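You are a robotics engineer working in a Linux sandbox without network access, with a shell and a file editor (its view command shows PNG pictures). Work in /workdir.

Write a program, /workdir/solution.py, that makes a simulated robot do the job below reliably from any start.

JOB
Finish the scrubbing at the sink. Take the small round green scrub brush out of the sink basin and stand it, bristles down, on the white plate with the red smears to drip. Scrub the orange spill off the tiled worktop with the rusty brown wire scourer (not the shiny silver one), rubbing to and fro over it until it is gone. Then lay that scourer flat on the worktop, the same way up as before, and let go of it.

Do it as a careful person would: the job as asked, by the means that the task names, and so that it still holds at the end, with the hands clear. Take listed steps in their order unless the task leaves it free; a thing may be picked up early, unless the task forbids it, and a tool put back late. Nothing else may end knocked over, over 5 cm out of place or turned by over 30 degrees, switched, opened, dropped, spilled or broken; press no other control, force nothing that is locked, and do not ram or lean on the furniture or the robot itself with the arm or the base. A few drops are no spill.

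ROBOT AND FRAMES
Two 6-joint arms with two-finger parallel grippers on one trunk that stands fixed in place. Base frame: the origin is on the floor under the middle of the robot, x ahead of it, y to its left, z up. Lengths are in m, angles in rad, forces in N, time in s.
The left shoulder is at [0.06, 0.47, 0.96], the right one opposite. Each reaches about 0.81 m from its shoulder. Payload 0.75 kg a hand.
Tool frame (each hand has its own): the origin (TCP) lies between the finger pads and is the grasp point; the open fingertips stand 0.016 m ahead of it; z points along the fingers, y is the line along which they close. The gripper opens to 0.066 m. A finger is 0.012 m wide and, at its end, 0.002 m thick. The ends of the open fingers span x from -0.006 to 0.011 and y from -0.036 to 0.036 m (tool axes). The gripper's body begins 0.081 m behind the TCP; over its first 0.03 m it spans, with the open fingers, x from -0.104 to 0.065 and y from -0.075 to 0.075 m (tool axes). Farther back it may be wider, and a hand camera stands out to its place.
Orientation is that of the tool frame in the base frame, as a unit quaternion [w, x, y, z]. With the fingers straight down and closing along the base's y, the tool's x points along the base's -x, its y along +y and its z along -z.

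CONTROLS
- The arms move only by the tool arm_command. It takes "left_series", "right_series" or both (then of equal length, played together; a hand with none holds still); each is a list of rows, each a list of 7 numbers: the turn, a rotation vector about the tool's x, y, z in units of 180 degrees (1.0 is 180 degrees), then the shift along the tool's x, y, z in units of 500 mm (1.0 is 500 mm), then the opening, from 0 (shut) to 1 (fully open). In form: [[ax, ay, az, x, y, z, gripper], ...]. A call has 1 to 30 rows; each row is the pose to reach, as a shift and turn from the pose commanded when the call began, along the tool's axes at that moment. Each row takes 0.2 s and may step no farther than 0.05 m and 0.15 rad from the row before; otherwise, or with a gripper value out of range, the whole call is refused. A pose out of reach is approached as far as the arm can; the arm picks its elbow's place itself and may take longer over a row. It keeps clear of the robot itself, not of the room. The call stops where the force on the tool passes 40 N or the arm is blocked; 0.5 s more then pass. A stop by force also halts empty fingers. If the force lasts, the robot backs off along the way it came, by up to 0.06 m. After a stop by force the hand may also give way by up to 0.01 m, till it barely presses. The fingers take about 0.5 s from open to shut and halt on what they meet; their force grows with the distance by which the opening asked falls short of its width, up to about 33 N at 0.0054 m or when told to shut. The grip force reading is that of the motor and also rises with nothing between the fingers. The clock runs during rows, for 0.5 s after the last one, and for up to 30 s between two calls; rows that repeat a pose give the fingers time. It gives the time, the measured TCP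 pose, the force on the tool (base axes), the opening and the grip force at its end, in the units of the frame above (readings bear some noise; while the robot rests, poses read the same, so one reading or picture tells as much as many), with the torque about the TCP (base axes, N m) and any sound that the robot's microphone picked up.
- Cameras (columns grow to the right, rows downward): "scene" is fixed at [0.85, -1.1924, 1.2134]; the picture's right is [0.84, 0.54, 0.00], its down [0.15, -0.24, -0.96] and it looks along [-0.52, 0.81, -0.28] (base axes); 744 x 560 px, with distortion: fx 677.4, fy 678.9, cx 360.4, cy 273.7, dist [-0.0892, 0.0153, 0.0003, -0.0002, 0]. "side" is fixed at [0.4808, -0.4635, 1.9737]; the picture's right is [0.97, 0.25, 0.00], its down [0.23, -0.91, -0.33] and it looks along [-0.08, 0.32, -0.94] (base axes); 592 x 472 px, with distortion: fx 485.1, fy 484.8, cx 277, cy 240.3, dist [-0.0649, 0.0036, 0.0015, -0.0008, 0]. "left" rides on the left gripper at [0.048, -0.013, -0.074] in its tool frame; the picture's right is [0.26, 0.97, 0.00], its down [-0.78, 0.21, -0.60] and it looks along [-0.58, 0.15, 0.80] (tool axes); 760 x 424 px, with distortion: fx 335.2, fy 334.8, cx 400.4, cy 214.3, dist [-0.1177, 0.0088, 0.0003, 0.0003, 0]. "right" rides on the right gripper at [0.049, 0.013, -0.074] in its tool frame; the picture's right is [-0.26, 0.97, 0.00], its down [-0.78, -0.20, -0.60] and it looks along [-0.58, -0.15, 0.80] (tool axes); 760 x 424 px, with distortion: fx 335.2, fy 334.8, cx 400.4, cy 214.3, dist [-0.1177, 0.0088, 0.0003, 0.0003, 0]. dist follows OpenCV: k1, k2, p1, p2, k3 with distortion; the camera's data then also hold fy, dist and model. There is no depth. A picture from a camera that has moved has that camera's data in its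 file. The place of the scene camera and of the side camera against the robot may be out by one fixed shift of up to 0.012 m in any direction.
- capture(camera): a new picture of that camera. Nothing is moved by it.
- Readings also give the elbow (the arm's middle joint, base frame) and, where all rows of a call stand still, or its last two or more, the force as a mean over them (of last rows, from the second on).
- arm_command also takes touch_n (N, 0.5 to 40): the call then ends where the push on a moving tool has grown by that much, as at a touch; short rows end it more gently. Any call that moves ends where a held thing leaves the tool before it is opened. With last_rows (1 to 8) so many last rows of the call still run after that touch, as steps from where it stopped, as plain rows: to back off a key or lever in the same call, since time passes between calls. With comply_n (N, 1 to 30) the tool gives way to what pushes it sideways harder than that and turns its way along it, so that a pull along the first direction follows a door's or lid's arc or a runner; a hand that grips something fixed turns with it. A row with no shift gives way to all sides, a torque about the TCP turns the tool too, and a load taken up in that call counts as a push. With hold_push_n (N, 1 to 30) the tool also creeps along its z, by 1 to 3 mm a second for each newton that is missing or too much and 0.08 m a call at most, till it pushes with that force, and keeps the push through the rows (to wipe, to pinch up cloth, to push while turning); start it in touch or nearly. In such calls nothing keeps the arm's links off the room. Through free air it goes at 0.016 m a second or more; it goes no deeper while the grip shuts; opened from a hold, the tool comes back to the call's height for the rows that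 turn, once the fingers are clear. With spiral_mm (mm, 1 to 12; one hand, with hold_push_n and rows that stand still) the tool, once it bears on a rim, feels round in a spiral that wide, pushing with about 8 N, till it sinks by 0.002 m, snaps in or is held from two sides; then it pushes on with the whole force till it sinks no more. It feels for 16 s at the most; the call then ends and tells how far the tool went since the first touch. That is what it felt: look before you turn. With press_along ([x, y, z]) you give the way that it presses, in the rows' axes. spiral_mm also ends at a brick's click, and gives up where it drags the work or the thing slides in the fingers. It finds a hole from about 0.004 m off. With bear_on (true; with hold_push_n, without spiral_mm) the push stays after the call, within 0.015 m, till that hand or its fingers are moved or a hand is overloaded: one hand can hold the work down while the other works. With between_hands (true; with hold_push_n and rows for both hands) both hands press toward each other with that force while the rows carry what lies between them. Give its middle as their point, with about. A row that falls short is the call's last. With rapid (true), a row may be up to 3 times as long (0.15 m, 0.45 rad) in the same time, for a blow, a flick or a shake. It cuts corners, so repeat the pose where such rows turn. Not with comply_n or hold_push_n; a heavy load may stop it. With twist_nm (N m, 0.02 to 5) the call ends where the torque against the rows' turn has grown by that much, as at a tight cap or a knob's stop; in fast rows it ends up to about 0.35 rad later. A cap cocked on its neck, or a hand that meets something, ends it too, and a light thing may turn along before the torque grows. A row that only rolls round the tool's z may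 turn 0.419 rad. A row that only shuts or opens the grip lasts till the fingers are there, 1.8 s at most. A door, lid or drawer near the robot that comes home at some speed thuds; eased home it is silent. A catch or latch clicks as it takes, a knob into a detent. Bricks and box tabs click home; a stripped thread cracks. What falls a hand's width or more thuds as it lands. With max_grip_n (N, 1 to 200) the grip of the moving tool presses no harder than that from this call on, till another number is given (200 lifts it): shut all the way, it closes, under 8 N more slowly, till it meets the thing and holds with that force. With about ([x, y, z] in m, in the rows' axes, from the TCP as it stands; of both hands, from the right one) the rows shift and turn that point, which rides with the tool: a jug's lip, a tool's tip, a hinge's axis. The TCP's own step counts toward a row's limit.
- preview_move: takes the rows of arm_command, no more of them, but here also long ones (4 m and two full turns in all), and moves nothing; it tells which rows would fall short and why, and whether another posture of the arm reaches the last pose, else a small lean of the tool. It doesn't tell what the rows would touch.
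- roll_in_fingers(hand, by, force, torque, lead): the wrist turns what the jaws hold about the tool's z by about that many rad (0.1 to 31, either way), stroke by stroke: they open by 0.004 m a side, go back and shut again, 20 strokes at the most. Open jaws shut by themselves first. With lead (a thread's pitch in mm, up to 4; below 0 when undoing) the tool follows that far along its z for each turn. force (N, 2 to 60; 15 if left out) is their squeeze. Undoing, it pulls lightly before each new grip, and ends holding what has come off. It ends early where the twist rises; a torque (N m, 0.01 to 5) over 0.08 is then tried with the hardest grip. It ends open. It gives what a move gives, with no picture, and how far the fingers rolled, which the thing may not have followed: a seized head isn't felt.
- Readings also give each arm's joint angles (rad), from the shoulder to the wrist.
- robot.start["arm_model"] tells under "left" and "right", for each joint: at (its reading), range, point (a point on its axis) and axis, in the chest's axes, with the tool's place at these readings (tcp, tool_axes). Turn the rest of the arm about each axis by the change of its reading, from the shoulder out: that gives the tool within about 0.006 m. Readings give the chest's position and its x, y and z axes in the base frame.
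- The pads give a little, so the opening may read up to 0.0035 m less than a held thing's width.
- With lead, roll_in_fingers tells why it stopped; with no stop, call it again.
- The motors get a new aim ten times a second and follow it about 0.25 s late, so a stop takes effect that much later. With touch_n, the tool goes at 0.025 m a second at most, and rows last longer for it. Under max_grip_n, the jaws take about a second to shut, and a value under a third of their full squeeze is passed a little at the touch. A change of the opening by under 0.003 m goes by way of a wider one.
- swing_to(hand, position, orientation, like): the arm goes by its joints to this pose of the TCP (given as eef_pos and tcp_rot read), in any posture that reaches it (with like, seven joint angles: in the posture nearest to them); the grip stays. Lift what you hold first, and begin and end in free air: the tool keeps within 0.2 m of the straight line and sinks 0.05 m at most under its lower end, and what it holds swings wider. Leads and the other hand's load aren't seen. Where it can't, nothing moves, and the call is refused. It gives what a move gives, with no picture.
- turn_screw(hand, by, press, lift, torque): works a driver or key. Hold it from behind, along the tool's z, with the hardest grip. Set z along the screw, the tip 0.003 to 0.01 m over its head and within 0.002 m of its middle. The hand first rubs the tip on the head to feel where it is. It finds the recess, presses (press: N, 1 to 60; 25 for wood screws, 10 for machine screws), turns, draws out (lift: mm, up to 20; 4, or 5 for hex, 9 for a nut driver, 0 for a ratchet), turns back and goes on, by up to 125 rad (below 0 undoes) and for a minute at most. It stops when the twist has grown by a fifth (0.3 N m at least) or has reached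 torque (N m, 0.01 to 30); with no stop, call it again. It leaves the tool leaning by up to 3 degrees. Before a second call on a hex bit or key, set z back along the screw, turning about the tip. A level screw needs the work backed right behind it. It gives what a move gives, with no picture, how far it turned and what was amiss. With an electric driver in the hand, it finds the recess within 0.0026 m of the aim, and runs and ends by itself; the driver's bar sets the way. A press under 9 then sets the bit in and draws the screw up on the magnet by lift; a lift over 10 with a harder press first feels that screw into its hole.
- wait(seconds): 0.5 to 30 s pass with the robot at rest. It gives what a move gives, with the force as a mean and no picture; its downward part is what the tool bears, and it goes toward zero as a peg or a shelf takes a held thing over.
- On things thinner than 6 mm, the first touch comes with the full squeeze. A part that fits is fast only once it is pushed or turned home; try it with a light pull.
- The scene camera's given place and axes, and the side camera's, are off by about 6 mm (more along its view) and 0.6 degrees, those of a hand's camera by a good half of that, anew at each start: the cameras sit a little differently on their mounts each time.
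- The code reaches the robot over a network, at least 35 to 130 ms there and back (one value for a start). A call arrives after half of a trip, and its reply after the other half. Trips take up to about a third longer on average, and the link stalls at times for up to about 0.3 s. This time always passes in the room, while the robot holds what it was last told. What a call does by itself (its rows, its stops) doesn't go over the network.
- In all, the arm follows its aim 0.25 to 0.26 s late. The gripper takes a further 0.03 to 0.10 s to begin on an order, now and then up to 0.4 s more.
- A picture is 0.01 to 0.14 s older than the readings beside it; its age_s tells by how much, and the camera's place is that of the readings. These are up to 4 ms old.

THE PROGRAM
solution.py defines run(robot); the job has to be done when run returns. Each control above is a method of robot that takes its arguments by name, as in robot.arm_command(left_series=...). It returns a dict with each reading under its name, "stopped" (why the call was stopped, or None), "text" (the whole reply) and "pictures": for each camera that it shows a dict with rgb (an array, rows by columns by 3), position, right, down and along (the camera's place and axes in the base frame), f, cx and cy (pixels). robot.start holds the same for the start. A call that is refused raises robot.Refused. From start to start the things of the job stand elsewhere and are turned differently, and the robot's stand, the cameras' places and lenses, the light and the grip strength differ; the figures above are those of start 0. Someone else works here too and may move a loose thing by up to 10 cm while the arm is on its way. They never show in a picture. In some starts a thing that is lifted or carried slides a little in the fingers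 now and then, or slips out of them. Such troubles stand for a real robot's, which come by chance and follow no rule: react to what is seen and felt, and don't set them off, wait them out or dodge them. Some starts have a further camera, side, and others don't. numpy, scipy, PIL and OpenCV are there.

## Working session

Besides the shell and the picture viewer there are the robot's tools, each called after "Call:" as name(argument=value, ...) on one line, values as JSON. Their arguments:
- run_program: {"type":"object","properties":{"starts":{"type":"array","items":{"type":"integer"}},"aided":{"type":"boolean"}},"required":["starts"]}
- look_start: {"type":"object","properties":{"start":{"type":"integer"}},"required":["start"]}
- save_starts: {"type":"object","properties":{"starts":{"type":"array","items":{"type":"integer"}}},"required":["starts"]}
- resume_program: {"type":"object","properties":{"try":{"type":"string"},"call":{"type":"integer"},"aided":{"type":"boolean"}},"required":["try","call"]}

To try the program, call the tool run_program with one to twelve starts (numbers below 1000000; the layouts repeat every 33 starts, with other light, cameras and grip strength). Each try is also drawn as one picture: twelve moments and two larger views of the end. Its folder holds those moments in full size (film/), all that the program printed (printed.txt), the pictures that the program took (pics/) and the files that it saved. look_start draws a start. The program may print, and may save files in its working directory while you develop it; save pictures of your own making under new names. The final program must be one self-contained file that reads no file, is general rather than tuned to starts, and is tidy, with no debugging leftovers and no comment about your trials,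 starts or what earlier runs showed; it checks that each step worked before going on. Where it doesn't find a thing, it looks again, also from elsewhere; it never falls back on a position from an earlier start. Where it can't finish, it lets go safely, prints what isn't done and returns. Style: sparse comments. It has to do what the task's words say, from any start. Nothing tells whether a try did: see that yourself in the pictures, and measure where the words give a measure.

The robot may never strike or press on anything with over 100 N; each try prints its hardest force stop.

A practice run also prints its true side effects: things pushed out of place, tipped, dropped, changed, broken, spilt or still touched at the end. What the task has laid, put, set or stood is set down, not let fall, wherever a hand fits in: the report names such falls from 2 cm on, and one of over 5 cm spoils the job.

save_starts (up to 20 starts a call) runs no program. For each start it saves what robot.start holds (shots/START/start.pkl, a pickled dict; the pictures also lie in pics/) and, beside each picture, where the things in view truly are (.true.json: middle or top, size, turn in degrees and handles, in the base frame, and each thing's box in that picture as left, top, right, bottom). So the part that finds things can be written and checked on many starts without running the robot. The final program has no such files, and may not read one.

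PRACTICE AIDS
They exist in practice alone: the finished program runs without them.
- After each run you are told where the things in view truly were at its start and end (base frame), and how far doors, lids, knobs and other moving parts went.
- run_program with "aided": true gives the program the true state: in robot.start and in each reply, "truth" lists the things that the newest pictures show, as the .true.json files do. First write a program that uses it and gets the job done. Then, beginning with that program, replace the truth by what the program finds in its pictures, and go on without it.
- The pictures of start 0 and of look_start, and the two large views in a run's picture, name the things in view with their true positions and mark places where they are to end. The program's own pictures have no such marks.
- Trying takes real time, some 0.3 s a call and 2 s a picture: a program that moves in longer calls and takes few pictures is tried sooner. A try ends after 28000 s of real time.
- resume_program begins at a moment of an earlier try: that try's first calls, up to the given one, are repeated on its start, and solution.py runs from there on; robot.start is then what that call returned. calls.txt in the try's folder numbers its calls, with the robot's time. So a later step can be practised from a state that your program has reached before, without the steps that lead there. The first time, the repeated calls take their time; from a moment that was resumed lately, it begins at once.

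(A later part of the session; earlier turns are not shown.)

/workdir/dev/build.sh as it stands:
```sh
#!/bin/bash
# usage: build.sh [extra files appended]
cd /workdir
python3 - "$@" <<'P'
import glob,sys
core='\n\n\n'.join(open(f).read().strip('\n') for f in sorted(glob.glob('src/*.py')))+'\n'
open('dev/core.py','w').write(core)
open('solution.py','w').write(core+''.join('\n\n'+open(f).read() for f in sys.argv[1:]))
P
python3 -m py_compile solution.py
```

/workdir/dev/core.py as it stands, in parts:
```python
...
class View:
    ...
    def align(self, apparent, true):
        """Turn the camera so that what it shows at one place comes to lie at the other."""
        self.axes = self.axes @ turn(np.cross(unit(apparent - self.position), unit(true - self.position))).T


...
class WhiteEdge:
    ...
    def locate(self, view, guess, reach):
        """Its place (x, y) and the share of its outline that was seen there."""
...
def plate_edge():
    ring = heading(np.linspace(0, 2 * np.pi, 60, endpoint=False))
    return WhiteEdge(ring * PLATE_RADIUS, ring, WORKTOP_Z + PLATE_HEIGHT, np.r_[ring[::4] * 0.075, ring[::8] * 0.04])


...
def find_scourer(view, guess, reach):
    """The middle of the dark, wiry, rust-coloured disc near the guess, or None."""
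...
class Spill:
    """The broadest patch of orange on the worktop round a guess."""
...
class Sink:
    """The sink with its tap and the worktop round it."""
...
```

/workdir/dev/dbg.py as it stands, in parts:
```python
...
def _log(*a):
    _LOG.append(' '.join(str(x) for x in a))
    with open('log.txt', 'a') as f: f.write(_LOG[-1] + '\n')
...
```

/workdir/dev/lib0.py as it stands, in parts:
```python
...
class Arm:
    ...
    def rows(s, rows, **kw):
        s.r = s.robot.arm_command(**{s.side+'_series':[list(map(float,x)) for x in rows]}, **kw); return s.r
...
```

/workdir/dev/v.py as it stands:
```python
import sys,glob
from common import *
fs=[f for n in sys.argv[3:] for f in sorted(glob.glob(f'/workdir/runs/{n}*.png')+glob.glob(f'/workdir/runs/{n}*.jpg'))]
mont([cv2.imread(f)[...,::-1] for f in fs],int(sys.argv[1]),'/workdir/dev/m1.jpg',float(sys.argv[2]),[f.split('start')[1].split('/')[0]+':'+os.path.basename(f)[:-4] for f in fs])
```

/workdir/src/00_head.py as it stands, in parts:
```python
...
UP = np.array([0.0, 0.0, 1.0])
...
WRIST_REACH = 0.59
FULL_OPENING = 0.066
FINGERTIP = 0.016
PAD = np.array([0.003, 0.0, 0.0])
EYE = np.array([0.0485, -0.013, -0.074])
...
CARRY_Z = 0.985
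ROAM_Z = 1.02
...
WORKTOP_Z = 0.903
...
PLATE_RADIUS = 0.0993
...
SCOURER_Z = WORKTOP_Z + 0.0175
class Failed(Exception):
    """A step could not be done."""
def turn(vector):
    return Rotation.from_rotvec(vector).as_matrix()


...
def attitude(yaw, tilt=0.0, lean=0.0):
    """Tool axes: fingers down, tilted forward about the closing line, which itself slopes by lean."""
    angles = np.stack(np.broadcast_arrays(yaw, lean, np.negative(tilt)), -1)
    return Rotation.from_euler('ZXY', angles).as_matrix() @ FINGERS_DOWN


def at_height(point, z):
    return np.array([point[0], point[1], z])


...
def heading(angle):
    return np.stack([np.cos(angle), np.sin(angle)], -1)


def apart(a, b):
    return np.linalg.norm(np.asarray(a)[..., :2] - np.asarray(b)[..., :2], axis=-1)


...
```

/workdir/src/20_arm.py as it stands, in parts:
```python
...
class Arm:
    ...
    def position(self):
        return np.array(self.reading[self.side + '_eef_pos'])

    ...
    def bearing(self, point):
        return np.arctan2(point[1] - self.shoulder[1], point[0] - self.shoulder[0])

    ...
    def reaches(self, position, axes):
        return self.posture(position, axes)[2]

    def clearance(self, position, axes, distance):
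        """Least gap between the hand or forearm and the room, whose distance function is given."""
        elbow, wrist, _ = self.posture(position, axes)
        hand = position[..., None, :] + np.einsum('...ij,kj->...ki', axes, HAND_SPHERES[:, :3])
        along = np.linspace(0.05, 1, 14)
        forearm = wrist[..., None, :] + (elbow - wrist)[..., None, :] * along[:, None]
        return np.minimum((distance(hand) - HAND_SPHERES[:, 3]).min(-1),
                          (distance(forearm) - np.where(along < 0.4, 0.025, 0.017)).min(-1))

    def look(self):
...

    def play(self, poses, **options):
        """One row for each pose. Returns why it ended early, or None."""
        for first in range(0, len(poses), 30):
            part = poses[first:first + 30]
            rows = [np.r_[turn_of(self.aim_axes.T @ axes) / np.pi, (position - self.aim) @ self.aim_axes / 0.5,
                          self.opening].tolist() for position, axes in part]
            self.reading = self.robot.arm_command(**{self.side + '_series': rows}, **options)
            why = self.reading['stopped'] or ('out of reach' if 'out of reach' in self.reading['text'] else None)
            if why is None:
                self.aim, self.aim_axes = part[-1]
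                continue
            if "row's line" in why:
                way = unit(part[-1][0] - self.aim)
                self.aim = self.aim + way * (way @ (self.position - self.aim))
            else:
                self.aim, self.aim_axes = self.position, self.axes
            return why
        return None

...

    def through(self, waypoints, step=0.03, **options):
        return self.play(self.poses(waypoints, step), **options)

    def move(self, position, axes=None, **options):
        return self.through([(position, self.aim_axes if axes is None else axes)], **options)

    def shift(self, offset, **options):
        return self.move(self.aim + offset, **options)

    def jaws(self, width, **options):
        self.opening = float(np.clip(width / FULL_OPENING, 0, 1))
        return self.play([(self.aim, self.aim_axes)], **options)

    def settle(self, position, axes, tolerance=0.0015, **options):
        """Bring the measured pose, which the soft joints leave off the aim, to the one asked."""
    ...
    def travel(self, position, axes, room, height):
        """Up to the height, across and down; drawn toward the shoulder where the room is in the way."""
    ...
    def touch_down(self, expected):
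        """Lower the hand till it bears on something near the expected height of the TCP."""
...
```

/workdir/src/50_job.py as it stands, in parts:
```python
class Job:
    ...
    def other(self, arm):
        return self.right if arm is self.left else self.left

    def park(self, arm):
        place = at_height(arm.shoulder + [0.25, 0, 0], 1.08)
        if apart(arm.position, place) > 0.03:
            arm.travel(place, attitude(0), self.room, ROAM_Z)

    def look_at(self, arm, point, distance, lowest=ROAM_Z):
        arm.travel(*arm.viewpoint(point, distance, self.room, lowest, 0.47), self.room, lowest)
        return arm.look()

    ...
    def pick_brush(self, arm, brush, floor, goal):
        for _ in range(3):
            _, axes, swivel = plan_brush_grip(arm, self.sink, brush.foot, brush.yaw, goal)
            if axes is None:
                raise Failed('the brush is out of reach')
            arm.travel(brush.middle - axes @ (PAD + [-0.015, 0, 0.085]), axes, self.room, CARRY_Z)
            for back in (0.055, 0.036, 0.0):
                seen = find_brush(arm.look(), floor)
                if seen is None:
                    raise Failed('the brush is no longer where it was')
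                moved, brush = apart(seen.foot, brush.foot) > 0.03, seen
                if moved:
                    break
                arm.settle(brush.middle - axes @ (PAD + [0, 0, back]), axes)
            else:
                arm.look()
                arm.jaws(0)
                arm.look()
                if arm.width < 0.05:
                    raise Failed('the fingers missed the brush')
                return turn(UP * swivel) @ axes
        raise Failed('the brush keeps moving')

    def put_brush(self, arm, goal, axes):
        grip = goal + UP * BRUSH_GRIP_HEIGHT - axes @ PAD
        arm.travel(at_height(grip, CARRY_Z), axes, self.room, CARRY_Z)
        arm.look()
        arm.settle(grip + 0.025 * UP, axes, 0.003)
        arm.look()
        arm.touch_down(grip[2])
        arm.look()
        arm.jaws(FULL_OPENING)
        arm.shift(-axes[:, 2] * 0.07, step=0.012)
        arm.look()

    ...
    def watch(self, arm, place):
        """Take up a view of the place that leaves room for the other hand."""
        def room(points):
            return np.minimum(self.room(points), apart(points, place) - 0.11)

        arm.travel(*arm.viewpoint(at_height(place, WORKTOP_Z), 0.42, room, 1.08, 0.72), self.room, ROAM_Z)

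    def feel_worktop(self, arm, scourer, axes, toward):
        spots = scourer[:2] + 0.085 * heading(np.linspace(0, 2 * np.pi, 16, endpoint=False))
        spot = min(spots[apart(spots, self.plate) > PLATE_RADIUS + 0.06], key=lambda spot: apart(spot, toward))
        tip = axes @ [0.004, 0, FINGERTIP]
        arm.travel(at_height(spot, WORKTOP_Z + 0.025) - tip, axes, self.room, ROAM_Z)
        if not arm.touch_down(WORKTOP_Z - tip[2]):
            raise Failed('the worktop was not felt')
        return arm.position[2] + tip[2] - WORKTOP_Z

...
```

View /workdir/dev/m1.jpg

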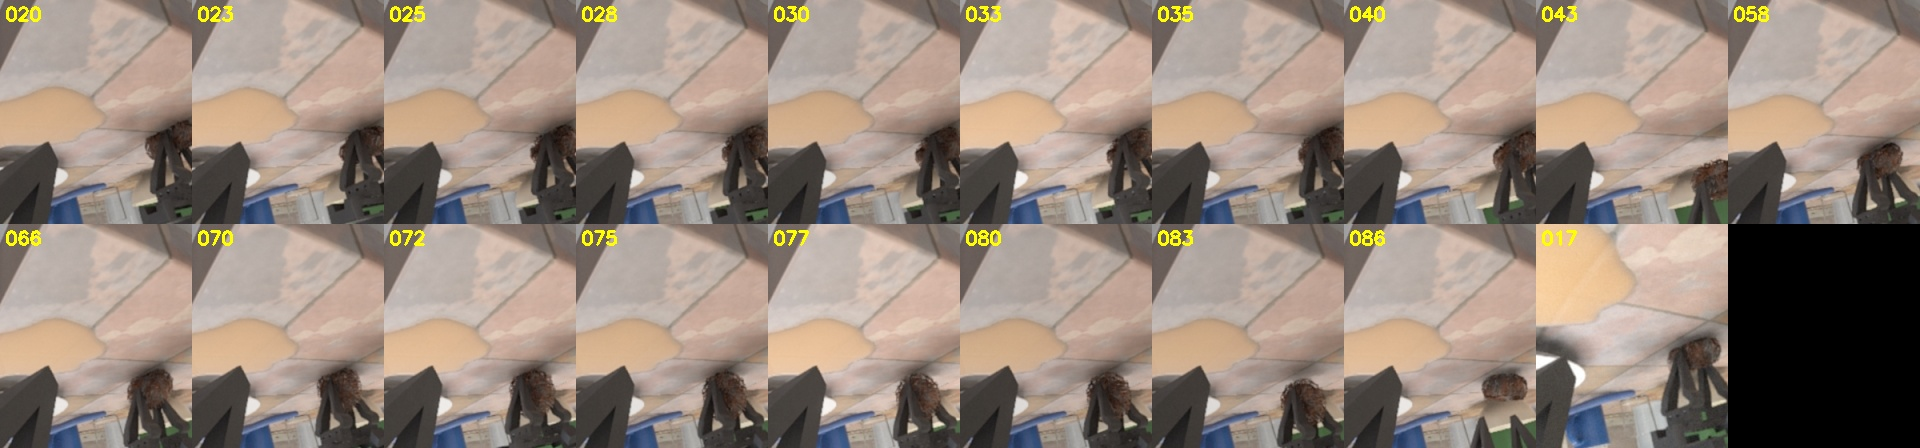

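```bash
cd /workdir && python3 - <<'P'
s=open('src/20_arm.py').read()
s=s.replace('''    def play(self, poses, **options):
        """One row for each pose. Returns why it ended early, or None."""
''','''    def play(self, poses, then=None, **options):
        """One row for each pose, then maybe a new opening. Returns why it ended early, or None."""
''')
s=s.replace('''            self.reading = self.robot.arm_command(''','''            if then is not None and first + 30 >= len(poses):
                self.opening = then
                rows[-1][-1] = then
            self.reading = self.robot.arm_command(''')
s=s.replace('''    def through(self, waypoints, step=0.03, **options):
        return self.play(self.poses(waypoints, step), **options)
''','''    def through(self, waypoints, step=0.03, rest=0, **options):
        poses = self.poses(waypoints, step)
        return self.play(poses + poses[-1:] * rest, **options)
''')
s=s.replace('''    def jaws(self, width, **options):
        self.opening = float(np.clip(width / FULL_OPENING, 0, 1))
        return self.play([(self.aim, self.aim_axes)], **options)
''','''    def jaws(self, opening):
        return self.move(self.aim, then=opening)
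''')
s=s.replace('''    def clearance(self''','''    def upright(self, position, yaw):
        """Tool axes with the fingers as nearly straight down as the reach allows."""
        hinge = np.cross(np.r_[heading(self.bearing(position)), 0], UP)
        axes = turn(hinge * np.arange(0, 0.6, 0.015)[:, None]) @ attitude(yaw)
        reached = self.reaches(position, axes)
        return axes[np.argmax(reached) if reached.any() else -1]

    def clearance(self''')
open('src/20_arm.py','w').write(s)
s=open('src/00_head.py').read()
s=s.replace("FULL_OPENING = 0.066\n","FULL_OPENING = 0.066\nOPEN, SHUT = 1.0, 0.0\n").replace("EYE = ","TIP = np.array([0.004, 0.0, FINGERTIP])\nEYE = ")
open('src/00_head.py','w').write(s)
s=open('src/50_job.py').read()
s=s.replace("arm.jaws(FULL_OPENING)","arm.jaws(OPEN)").replace("arm.jaws(0)","arm.jaws(SHUT)")
s=s[:s.index("    def feel_worktop")]+'''    def feel_worktop(self, arm, scourer, toward):
        """How much higher than given the worktop is by this arm's readings, beside the scourer."""
        spots = scourer[:2] + 0.09 * heading(np.linspace(0, 2 * np.pi, 24, endpoint=False))
        spot = min(spots[apart(spots, self.plate) > PLATE_RADIUS + 0.06], key=lambda spot: apart(spot, toward))
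        above = at_height(spot, WORKTOP_Z + 0.04)
        arm.travel(above, arm.upright(above, arm.bearing(spot)), self.room, ROAM_Z)
        if not arm.touch_down(WORKTOP_Z + FINGERTIP):
            raise Failed('the worktop was not felt')
        return (arm.position + arm.axes @ TIP)[2] - WORKTOP_Z

    def grip_scourer(self, arm, scourer, toward):
        self.rise = rise = self.feel_worktop(arm, scourer, toward)
        axes = arm.upright(scourer + 0.05 * UP, -arm.outward * np.pi / 2)

        def over(height):
            return at_height(scourer, WORKTOP_Z + rise + height) - axes @ TIP

        arm.travel(over(0.065), axes, self.room, CARRY_Z)
        for _ in range(5):
            view = arm.look()
            view.position -= UP * rise
            scourer = find_scourer(view, scourer, 0.12)
            if scourer is None:
                raise Failed('the scourer is no longer where it was')
            if apart(arm.position, over(0)) < 0.0025 and arm.position[2] < over(0.055)[2]:
                break
            arm.settle(over(0.045), axes, 0.002)
            arm.through([(arm.aim + 0.02 * UP, arm.aim_axes), (arm.aim - 0.005 * UP, arm.aim_axes)])
        arm.shift(over(0.005) - arm.position, step=0.022, rest=2, then=SHUT)
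        arm.jaws(SHUT)
        arm.look()
        self.press = WORKTOP_Z + rise + 0.006 + FINGERTIP - 0.002

    def slide(self, arm, path, step=0.025):
        """Take the held scourer along (place, yaw) pairs, the fingertips just above the worktop."""
        for first in range(0, len(path), 8):
            places = [(at_height(place, self.press), yaw) for place, yaw in path[first:first + 8]]
            arm.through([(place, arm.upright(place, yaw)) for place, yaw in places], step)
            self.press += 0.6 * (WORKTOP_Z + self.rise + 0.006 - (arm.position + arm.axes @ TIP)[2])
            if arm.width < 0.01:
                raise Failed('the scourer slipped')

    def rub(self, arm, cells):
        offsets = cells - self.plate
        middle = np.arctan2(*offsets.mean(0)[::-1])
        radii = np.linalg.norm(offsets, axis=1)
        angles = (np.arctan2(offsets[:, 1], offsets[:, 0]) - middle + np.pi) % (2 * np.pi) - np.pi
        inner = max(radii.min() + 0.02, PLATE_RADIUS + 0.04)
        outer = max(radii.max() - 0.02, inner)
        for radius in np.linspace(outer, inner, int(np.ceil((outer - inner) / 0.035)) + 1):
            lane = angles[np.abs(radii - radius) < 0.045]
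            low, high = lane.min(), lane.max()
            path = []
            for start, end in itertools.pairwise((0.5, 0.8, 0.2, 1, 0, 1, 0)):
                for angle in middle + low + (high - low) * np.linspace(start, end, 4)[1:]:
                    place = self.plate + radius * heading(angle)
                    place[1] = max(place[1], self.sink.corner[1] + 0.045)
                    path.append((place, angle + np.pi))
            self.slide(arm, path)
            self.other(arm).look()

    def release_scourer(self, arm):
        height = WORKTOP_Z + self.rise + FINGERTIP
        for lift in (0.024, 0.026, 0.026, 0.028):
            arm.shift(UP * (height + lift - arm.position[2]), step=0.008)
            if arm.width < 0.011:
                break
        self.other(arm).look()
        arm.shift(UP * (height + 0.031 - arm.position[2]), step=0.015, rest=1, then=OPEN)
        arm.jaws(OPEN)
        self.other(arm).look()
        arm.shift(0.015 * UP)
        arm.look()
'''
s=s.replace("0.42, room, 1.08, 0.72)","0.36, room, 1.08, 0.65)")
open('src/50_job.py','w').write(s)
P
cat > dev/e3.py <<'P'
def _run(robot):
    T={t['name']:np.array(t['centre']) for t in robot.start['truth'] if 'centre' in t}
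    job=Job(robot); P=T['side plate'][:2]; job.plate=P; job.sink=Sink(P+[-0.16,-0.145]); S=P+[-0.165,-0.005]
    arm,w=job.left,job.right
    view=job.look_at(arm,at_height(S+[0.03,0],WORKTOP_Z),0.27); pl,_=plate_edge().locate(view,P,0.1); view.align(at_height(pl,0.92),at_height(P,0.92))
    spill=Spill(view,S,0.2); _log('@',spill.middle,spill.contrast,spill.tiles,spill.whole)
    sc=find_scourer(job.look_at(arm,T['worn rusty scourer'],0.25),T['worn rusty scourer'],0.2)
    job.watch(w,S); w.look()
    rest=S+[0,0.12]
    job.grip_scourer(arm,sc,rest)
    job.rub(arm,spill.cells)
    job.slide(arm,[(rest,-np.pi/2)]); job.release_scourer(arm)
    for i in range(2):
        sc=find_scourer(job.look_at(arm,at_height(rest,SCOURER_Z),0.22),rest,0.2)
        job.grip_scourer(arm,sc,S+[0,0.3]); rest=S+[0,0.16]
        job.slide(arm,[(rest+[0,0.03*k],-1.0) for k in (1,-1,1,-1,1)]+[(rest,-0.8)]); job.release_scourer(arm)
    job.park(w); job.look_at(arm,at_height(S+[0.03,0],WORKTOP_Z),0.25)
P
dev/build.sh dev/dbg.py dev/e3.py; python3 --version
```

```text
Python 3.13.15
```

Call:
run_program(starts=[9,22], aided=true)

```text
start 9: the program ran to its end; ended at 32 s after 21 calls; force stops 0; side effects: old scourer tipped; old scourer is still touched; picture: runs/016_start9/film.png
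truly, at the start (base frame, m): palm scrub brush middle [0.501, -0.174, 0.723], turned 27.0 degrees; side plate middle [0.55, 0.12, 0.913], turned -90.0 degrees; worn rusty scourer middle [0.382, 0.295, 0.92], turned 27.0 degrees; cereal bowl middle [0.6, 0.5, 0.937], turned -90.0 degrees; dish brush middle [0.685, 0.275, 0.923], turned -86.0 degrees; top drawer middle [0.552, 0.32, 0.767], slid to 0.0 (shut 0.0, open 0.64); mug middle [0.785, 0.33, 0.95], turned -120.0 degrees; tumbler middle [0.76, 0.46, 0.949], turned -90.0 degrees; steel scourer middle [0.78, 0.17, 0.92], turned -90.0 degrees
truly, at the end (base frame, m): palm scrub brush middle [0.501, -0.174, 0.723], turned 27.0 degrees; side plate middle [0.55, 0.12, 0.913], turned -90.0 degrees; worn rusty scourer middle [0.343, 0.069, 0.924]; top drawer middle [0.552, 0.32, 0.767], slid to 0.0 (shut 0.0, open 0.64); dish brush middle [0.685, 0.275, 0.923], turned -86.0 degrees; steel scourer middle [0.78, 0.17, 0.92], turned -90.0 degrees
truly, parts that move: top drawer slides from 0 (shut) to 640 (open) mm: 0 at the start, 0 to 0 on the way, 0 at the end; second drawer slides from 0 (shut) to 640 (open) mm: 0 at the start, 0 to 0 on the way, 0 at the end
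most recent call last):
  File "solution.py", line 922, in run
    try: _run(_Proxy(robot))
         ~~~~^^^^^^^^^^^^^^^
  File "solution.py", line 938, in _run
    job.rub(arm,spill.cells)
    ~~~~~~~^^^^^^^^^^^^^^^^^
  File "solution.py", line 890, in g
    try: r = f(*a, **k)
             ~^^^^^^^^^
  File "solution.py", line 847, in rub
    self.slide(arm, path)
    ~~~~~~~~~~^^^^^^^^^^^
  File "solution.py", line 890, in g
    try: r = f(*a, **k)
             ~^^^^^^^^^
  File "solution.py", line 829, in slide
    raise Failed('the scourer slipped')
<run_path>.Failed: the scourer slipped

real 61 s; failures: ['the scourer slipped']

start 22: the program ran to its end; ended at 27 s after 19 calls; force stops 0; side effects: old scourer tipped; picture: runs/016_start22/film.png
truly, at the start (base frame, m): palm scrub brush middle [0.533, -0.184, 0.723], turned -2.0 degrees; side plate middle [0.55, 0.12, 0.913], turned -90.0 degrees; worn rusty scourer middle [0.449, 0.326, 0.92], turned 167.0 degrees; dish brush middle [0.685, 0.275, 0.923], turned -86.0 degrees; top drawer middle [0.552, 0.32, 0.767], slid to 0.0 (shut 0.0, open 0.64)
truly, at the end (base frame, m): palm scrub brush middle [0.533, -0.184, 0.723], turned -2.0 degrees; side plate middle [0.55, 0.12, 0.913], turned -90.0 degrees; worn rusty scourer middle [0.496, 0.249, 0.921]; tiled worktop top [0.62, 0.77, 0.903], turned -90.0 degrees; top drawer middle [0.552, 0.32, 0.767], slid to 0.0 (shut 0.0, open 0.64); dish brush middle [0.685, 0.275, 0.923], turned -86.0 degrees; cereal bowl middle [0.6, 0.5, 0.937], turned -90.0 degrees; second drawer middle [0.552, 0.32, 0.614], slid to 0.0 (shut 0.0, open 0.64); steel scourer middle [0.78, 0.17, 0.92], turned -90.0 degrees; mug middle [0.785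, 0.33, 0.95], turned -120.0 degrees; tumbler middle [0.76, 0.46, 0.949], turned -90.0 degrees
truly, parts that move: top drawer slides from 0 (shut) to 640 (open) mm: 0 at the start, 0 to 0 on the way, 0 at the end; second drawer slides from 0 (shut) to 640 (open) mm: 0 at the start, 0 to 0 on the way, 0 at the end
most recent call last):
  File "solution.py", line 922, in run
    try: _run(_Proxy(robot))
         ~~~~^^^^^^^^^^^^^^^
  File "solution.py", line 938, in _run
    job.rub(arm,spill.cells)
    ~~~~~~~^^^^^^^^^^^^^^^^^
  File "solution.py", line 890, in g
    try: r = f(*a, **k)
             ~^^^^^^^^^
  File "solution.py", line 847, in rub
    self.slide(arm, path)
    ~~~~~~~~~~^^^^^^^^^^^
  File "solution.py", line 890, in g
    try: r = f(*a, **k)
             ~^^^^^^^^^
  File "solution.py", line 829, in slide
    raise Failed('the scourer slipped')
<run_path>.Failed: the scourer slipped

real 45 s; failures: ['the scourer slipped']
```

```bash
cd /workdir && cat > dev/lg.sh <<'P'
#!/bin/bash
# lg.sh RUN from-pattern
sed -n "/$2/,\$p" runs/$1/log.txt | grep -v "look_at\|^>> slide\|find_scourer" | sed "s/('palm scrub'[^)]*)//; s/ lag \[[^]]*\]//; s/ F \[[^]]*, \([^]]*\)\]/ Fz \1/; s/('worn rusty', //; s/, None)//; s/stopped in row/row/; s/ (left hand)//" | cut -c1-115
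P
chmod +x dev/lg.sh; dev/lg.sh 016_start9 "== feel" | awk '/release|then|rub|slip|!!|Error/{c=6} c-->0' | head -70; python3 dev/v.py 4 0.55 '016_start9/pics/0[0-5]*right' 016_start9/pics/1[1-9]*left | head
```

```text
#17 l n4 t23.8 [0.3822, 0.2923, 0.9309] <y-90 t0 l1> Fz 11.0 w 0.0149 30.3 {'then': 0.0} 
#18 l n1 t24.6 [0.3821, 0.292, 0.931] <y-90 t0 l1> Fz 11.8 w 0.0146 28.6 {'then': 0.0} 
#19 pic left  [0.386, 0.295, 0.918]
>> rub left arr(2996, 2)
#21 l n31 t32.1 [0.3566, 0.0597, 0.9328] <y18 t1 l-0> Fz 4.0 w 0.0022 32.8  
!! slide the scourer slipped
!! rub the scourer slipped
Traceback (most recent call last):
  File "solution.py", line 922, in run
    try: _run(_Proxy(robot))
         ~~~~^^^^^^^^^^^^^^^
  File "solution.py", line 938, in _run
    job.rub(arm,spill.cells)
    ~~~~~~~^^^^^^^^^^^^^^^^^
  File "solution.py", line 890, in g
    try: r = f(*a, **k)
             ~^^^^^^^^^
  File "solution.py", line 847, in rub
    self.slide(arm, path)
    ~~~~~~~~~~^^^^^^^^^^^
  File "solution.py", line 890, in g
    try: r = f(*a, **k)
             ~^^^^^^^^^
<run_path>.Failed: the scourer slipped
```

```bash
cd /workdir && ls && ls src dev runs | head -120 && wc -l src/*.py && cat dev/build.sh dev/dbg.py dev/e3.py dev/lg.sh
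```

```text
__pycache__
dev
pics
runs
shots
solution.py
src
start0
dev:
build.sh
common.py
core.py
crop.py
dbg.py
e1.py
e2.py
e3.py
e4.py
fm_left.png
fm_right.png
helpers.py
lg.sh
lib0.py
m1.jpg
m2.jpg
mont.py
mosaic.py
o1.py
o2.py
o3.py
ref.png
shape.py
tab.py
tarm.py
tbrush.py
tips.py
tplan.py
tri.py
truecam.py
tsc0.py
tsc1.py
tsp.py
twhite.py
v.py

runs:
003_start9
004_start9
005_start9
006_start9
007_start1
007_start15
007_start32
007_start9
009_start0
009_start9
010_start1
010_start9
011_start9
012_start9
013_start14
013_start9
014_start14
014_start9
015_start22
015_start9
016_start22
016_start9

src:
00_head.py
10_view.py
15_blobs.py
20_arm.py
30_brush.py
31_white.py
32_scourer.py
33_spill.py
40_plan.py
50_job.py
90_run.py
   92 src/00_head.py
   52 src/10_view.py
   48 src/15_blobs.py
  232 src/20_arm.py
   40 src/30_brush.py
   71 src/31_white.py
   46 src/32_scourer.py
   27 src/33_spill.py
   50 src/40_plan.py
  185 src/50_job.py
    4 src/90_run.py
  847 total
#!/bin/bash
# usage: build.sh [extra files appended]
cd /workdir
python3 - "$@" <<'P'
import glob,sys
core='\n\n\n'.join(open(f).read().strip('\n') for f in sorted(glob.glob('src/*.py')))+'\n'
open('dev/core.py','w').write(core)
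open('solution.py','w').write(core+''.join('\n\n'+open(f).read() for f in sys.argv[1:]))
P
python3 -m py_compile solution.py
import time as _time, traceback as _tb
_LOG = []
def _log(*a):
    _LOG.append(' '.join(str(x) for x in a))
    with open('log.txt', 'a') as f: f.write(_LOG[-1] + '\n')
def _fmt(x):
    if isinstance(x, np.ndarray):
        if x.shape == (3, 3):
            y, l, t = np.degrees(Rotation.from_matrix(x @ FINGERS_DOWN).as_euler('ZXY')); return f'<y{y:.0f} t{-t:.0f} l{l:.0f}>'
        return str(np.round(x, 4).tolist()) if x.size < 8 else f'arr{x.shape}'
    if isinstance(x, (float, np.floating)): return f'{x:.4g}'
    if isinstance(x, (tuple, list)): return '(' + ', '.join(_fmt(i) for i in x[:5]) + ')'
    if isinstance(x, Arm): return x.side
    if type(x).__name__ in ('Brush', 'Scourer'): return type(x).__name__ + '{' + ' '.join(k + '=' + _fmt(v) for k, v in vars(x).items() if k not in ('foot',)) + '}'
    if x is None or isinstance(x, (int, str, bool, np.bool_)): return str(x)
    return type(x).__name__
def _trace(owner, name, enter=False):
    f = owner[name] if isinstance(owner, dict) else getattr(owner, name)
    def g(*a, **k):
        if enter: _log('>>', name, *[_fmt(x) for x in a[1:]])
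        try: r = f(*a, **k)
        except Failed as e:
            _log('!!', name, e); raise
        if r is not None or not enter: _log('   ==', name, _fmt(r))
        return r
    if isinstance(owner, dict): owner[name] = g
    else: setattr(owner, name, g)
class _Proxy:
    def __init__(s, r): s.r = r; s.start = r.start; s.Refused = r.Refused; s.n = 0
    def __getattr__(s, name):
        def call(**k):
            s.n += 1
            r = getattr(s.r, name)(**k)
            if name == 'capture':
                _log(f'#{s.n} pic', k['camera'], *[(t['name'][:10], t['centre'], t.get('yaw')) for t in r.get('truth') or [] if 'palm' in t['name'] or 'rusty' in t['name']])
            return r
        return call
_play = Arm.play
def _lplay(a, poses, **o):
    why = _play(a, poses, **o); r = a.reading; h = a.side
    _log(f'#{a.robot.n} {h[0]} n{len(poses)} t{r["time"]}', r[h + '_eef_pos'], _fmt(a.axes), 'lag', ((a.position - poses[-1][0]) * 1000).round(1).tolist(), 'F', r[h + '_force'], 'w', r[h + '_grip_width'], r[h + '_finger_force'], o or '', (why or '')[:70])
    return why
Arm.play = _lplay
for _n in ('find_brush', 'plan_brush_grip', 'find_scourer', 'plan_scourer_grip'):
    if _n in globals(): _trace(globals(), _n)
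_trace(WhiteEdge, 'locate')
for _c in [c for c in list(globals().values()) if isinstance(c, type) and c.__name__ in ('Job', 'Kitchen', 'BrushJob', 'ScrubJob')]:
    for _n, _f in list(vars(_c).items()):
        if callable(_f) and not _n.startswith('_') and _n not in ('room', 'other', 'fixed_views', 'floor_at', 'distance'): _trace(_c, _n, True)
_run = run
def run(robot):
    t0 = _time.time()
    try: _run(_Proxy(robot))
    except Exception:
        _log(_tb.format_exc()); print(_tb.format_exc()[-600:])
    print('real %.0f s;' % (_time.time() - t0), 'failures:', sorted({l.split(' ', 2)[2] for l in _LOG if l.startswith('!!')}))
def _run(robot):
    T={t['name']:np.array(t['centre']) for t in robot.start['truth'] if 'centre' in t}
    job=Job(robot); P=T['side plate'][:2]; job.plate=P; job.sink=Sink(P+[-0.16,-0.145]); S=P+[-0.165,-0.005]
    arm,w=job.left,job.right
    view=job.look_at(arm,at_height(S+[0.03,0],WORKTOP_Z),0.27); pl,_=plate_edge().locate(view,P,0.1); view.align(at_height(pl,0.92),at_height(P,0.92))
    spill=Spill(view,S,0.2); _log('@',spill.middle,spill.contrast,spill.tiles,spill.whole)
    sc=find_scourer(job.look_at(arm,T['worn rusty scourer'],0.25),T['worn rusty scourer'],0.2)
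    job.watch(w,S); w.look()
    rest=S+[0,0.12]
    job.grip_scourer(arm,sc,rest)
    job.rub(arm,spill.cells)
    job.slide(arm,[(rest,-np.pi/2)]); job.release_scourer(arm)
    for i in range(2):
        sc=find_scourer(job.look_at(arm,at_height(rest,SCOURER_Z),0.22),rest,0.2)
        job.grip_scourer(arm,sc,S+[0,0.3]); rest=S+[0,0.16]
        job.slide(arm,[(rest+[0,0.03*k],-1.0) for k in (1,-1,1,-1,1)]+[(rest,-0.8)]); job.release_scourer(arm)
    job.park(w); job.look_at(arm,at_height(S+[0.03,0],WORKTOP_Z),0.25)
#!/bin/bash
# lg.sh RUN from-pattern
sed -n "/$2/,\$p" runs/$1/log.txt | grep -v "look_at\|^>> slide\|find_scourer" | sed "s/('palm scrub'[^)]*)//; s/ lag \[[^]]*\]//; s/ F \[[^]]*, \([^]]*\)\]/ Fz \1/; s/('worn rusty', //; s/, None)//; s/stopped in row/row/; s/ (left hand)//" | cut -c1-115
```

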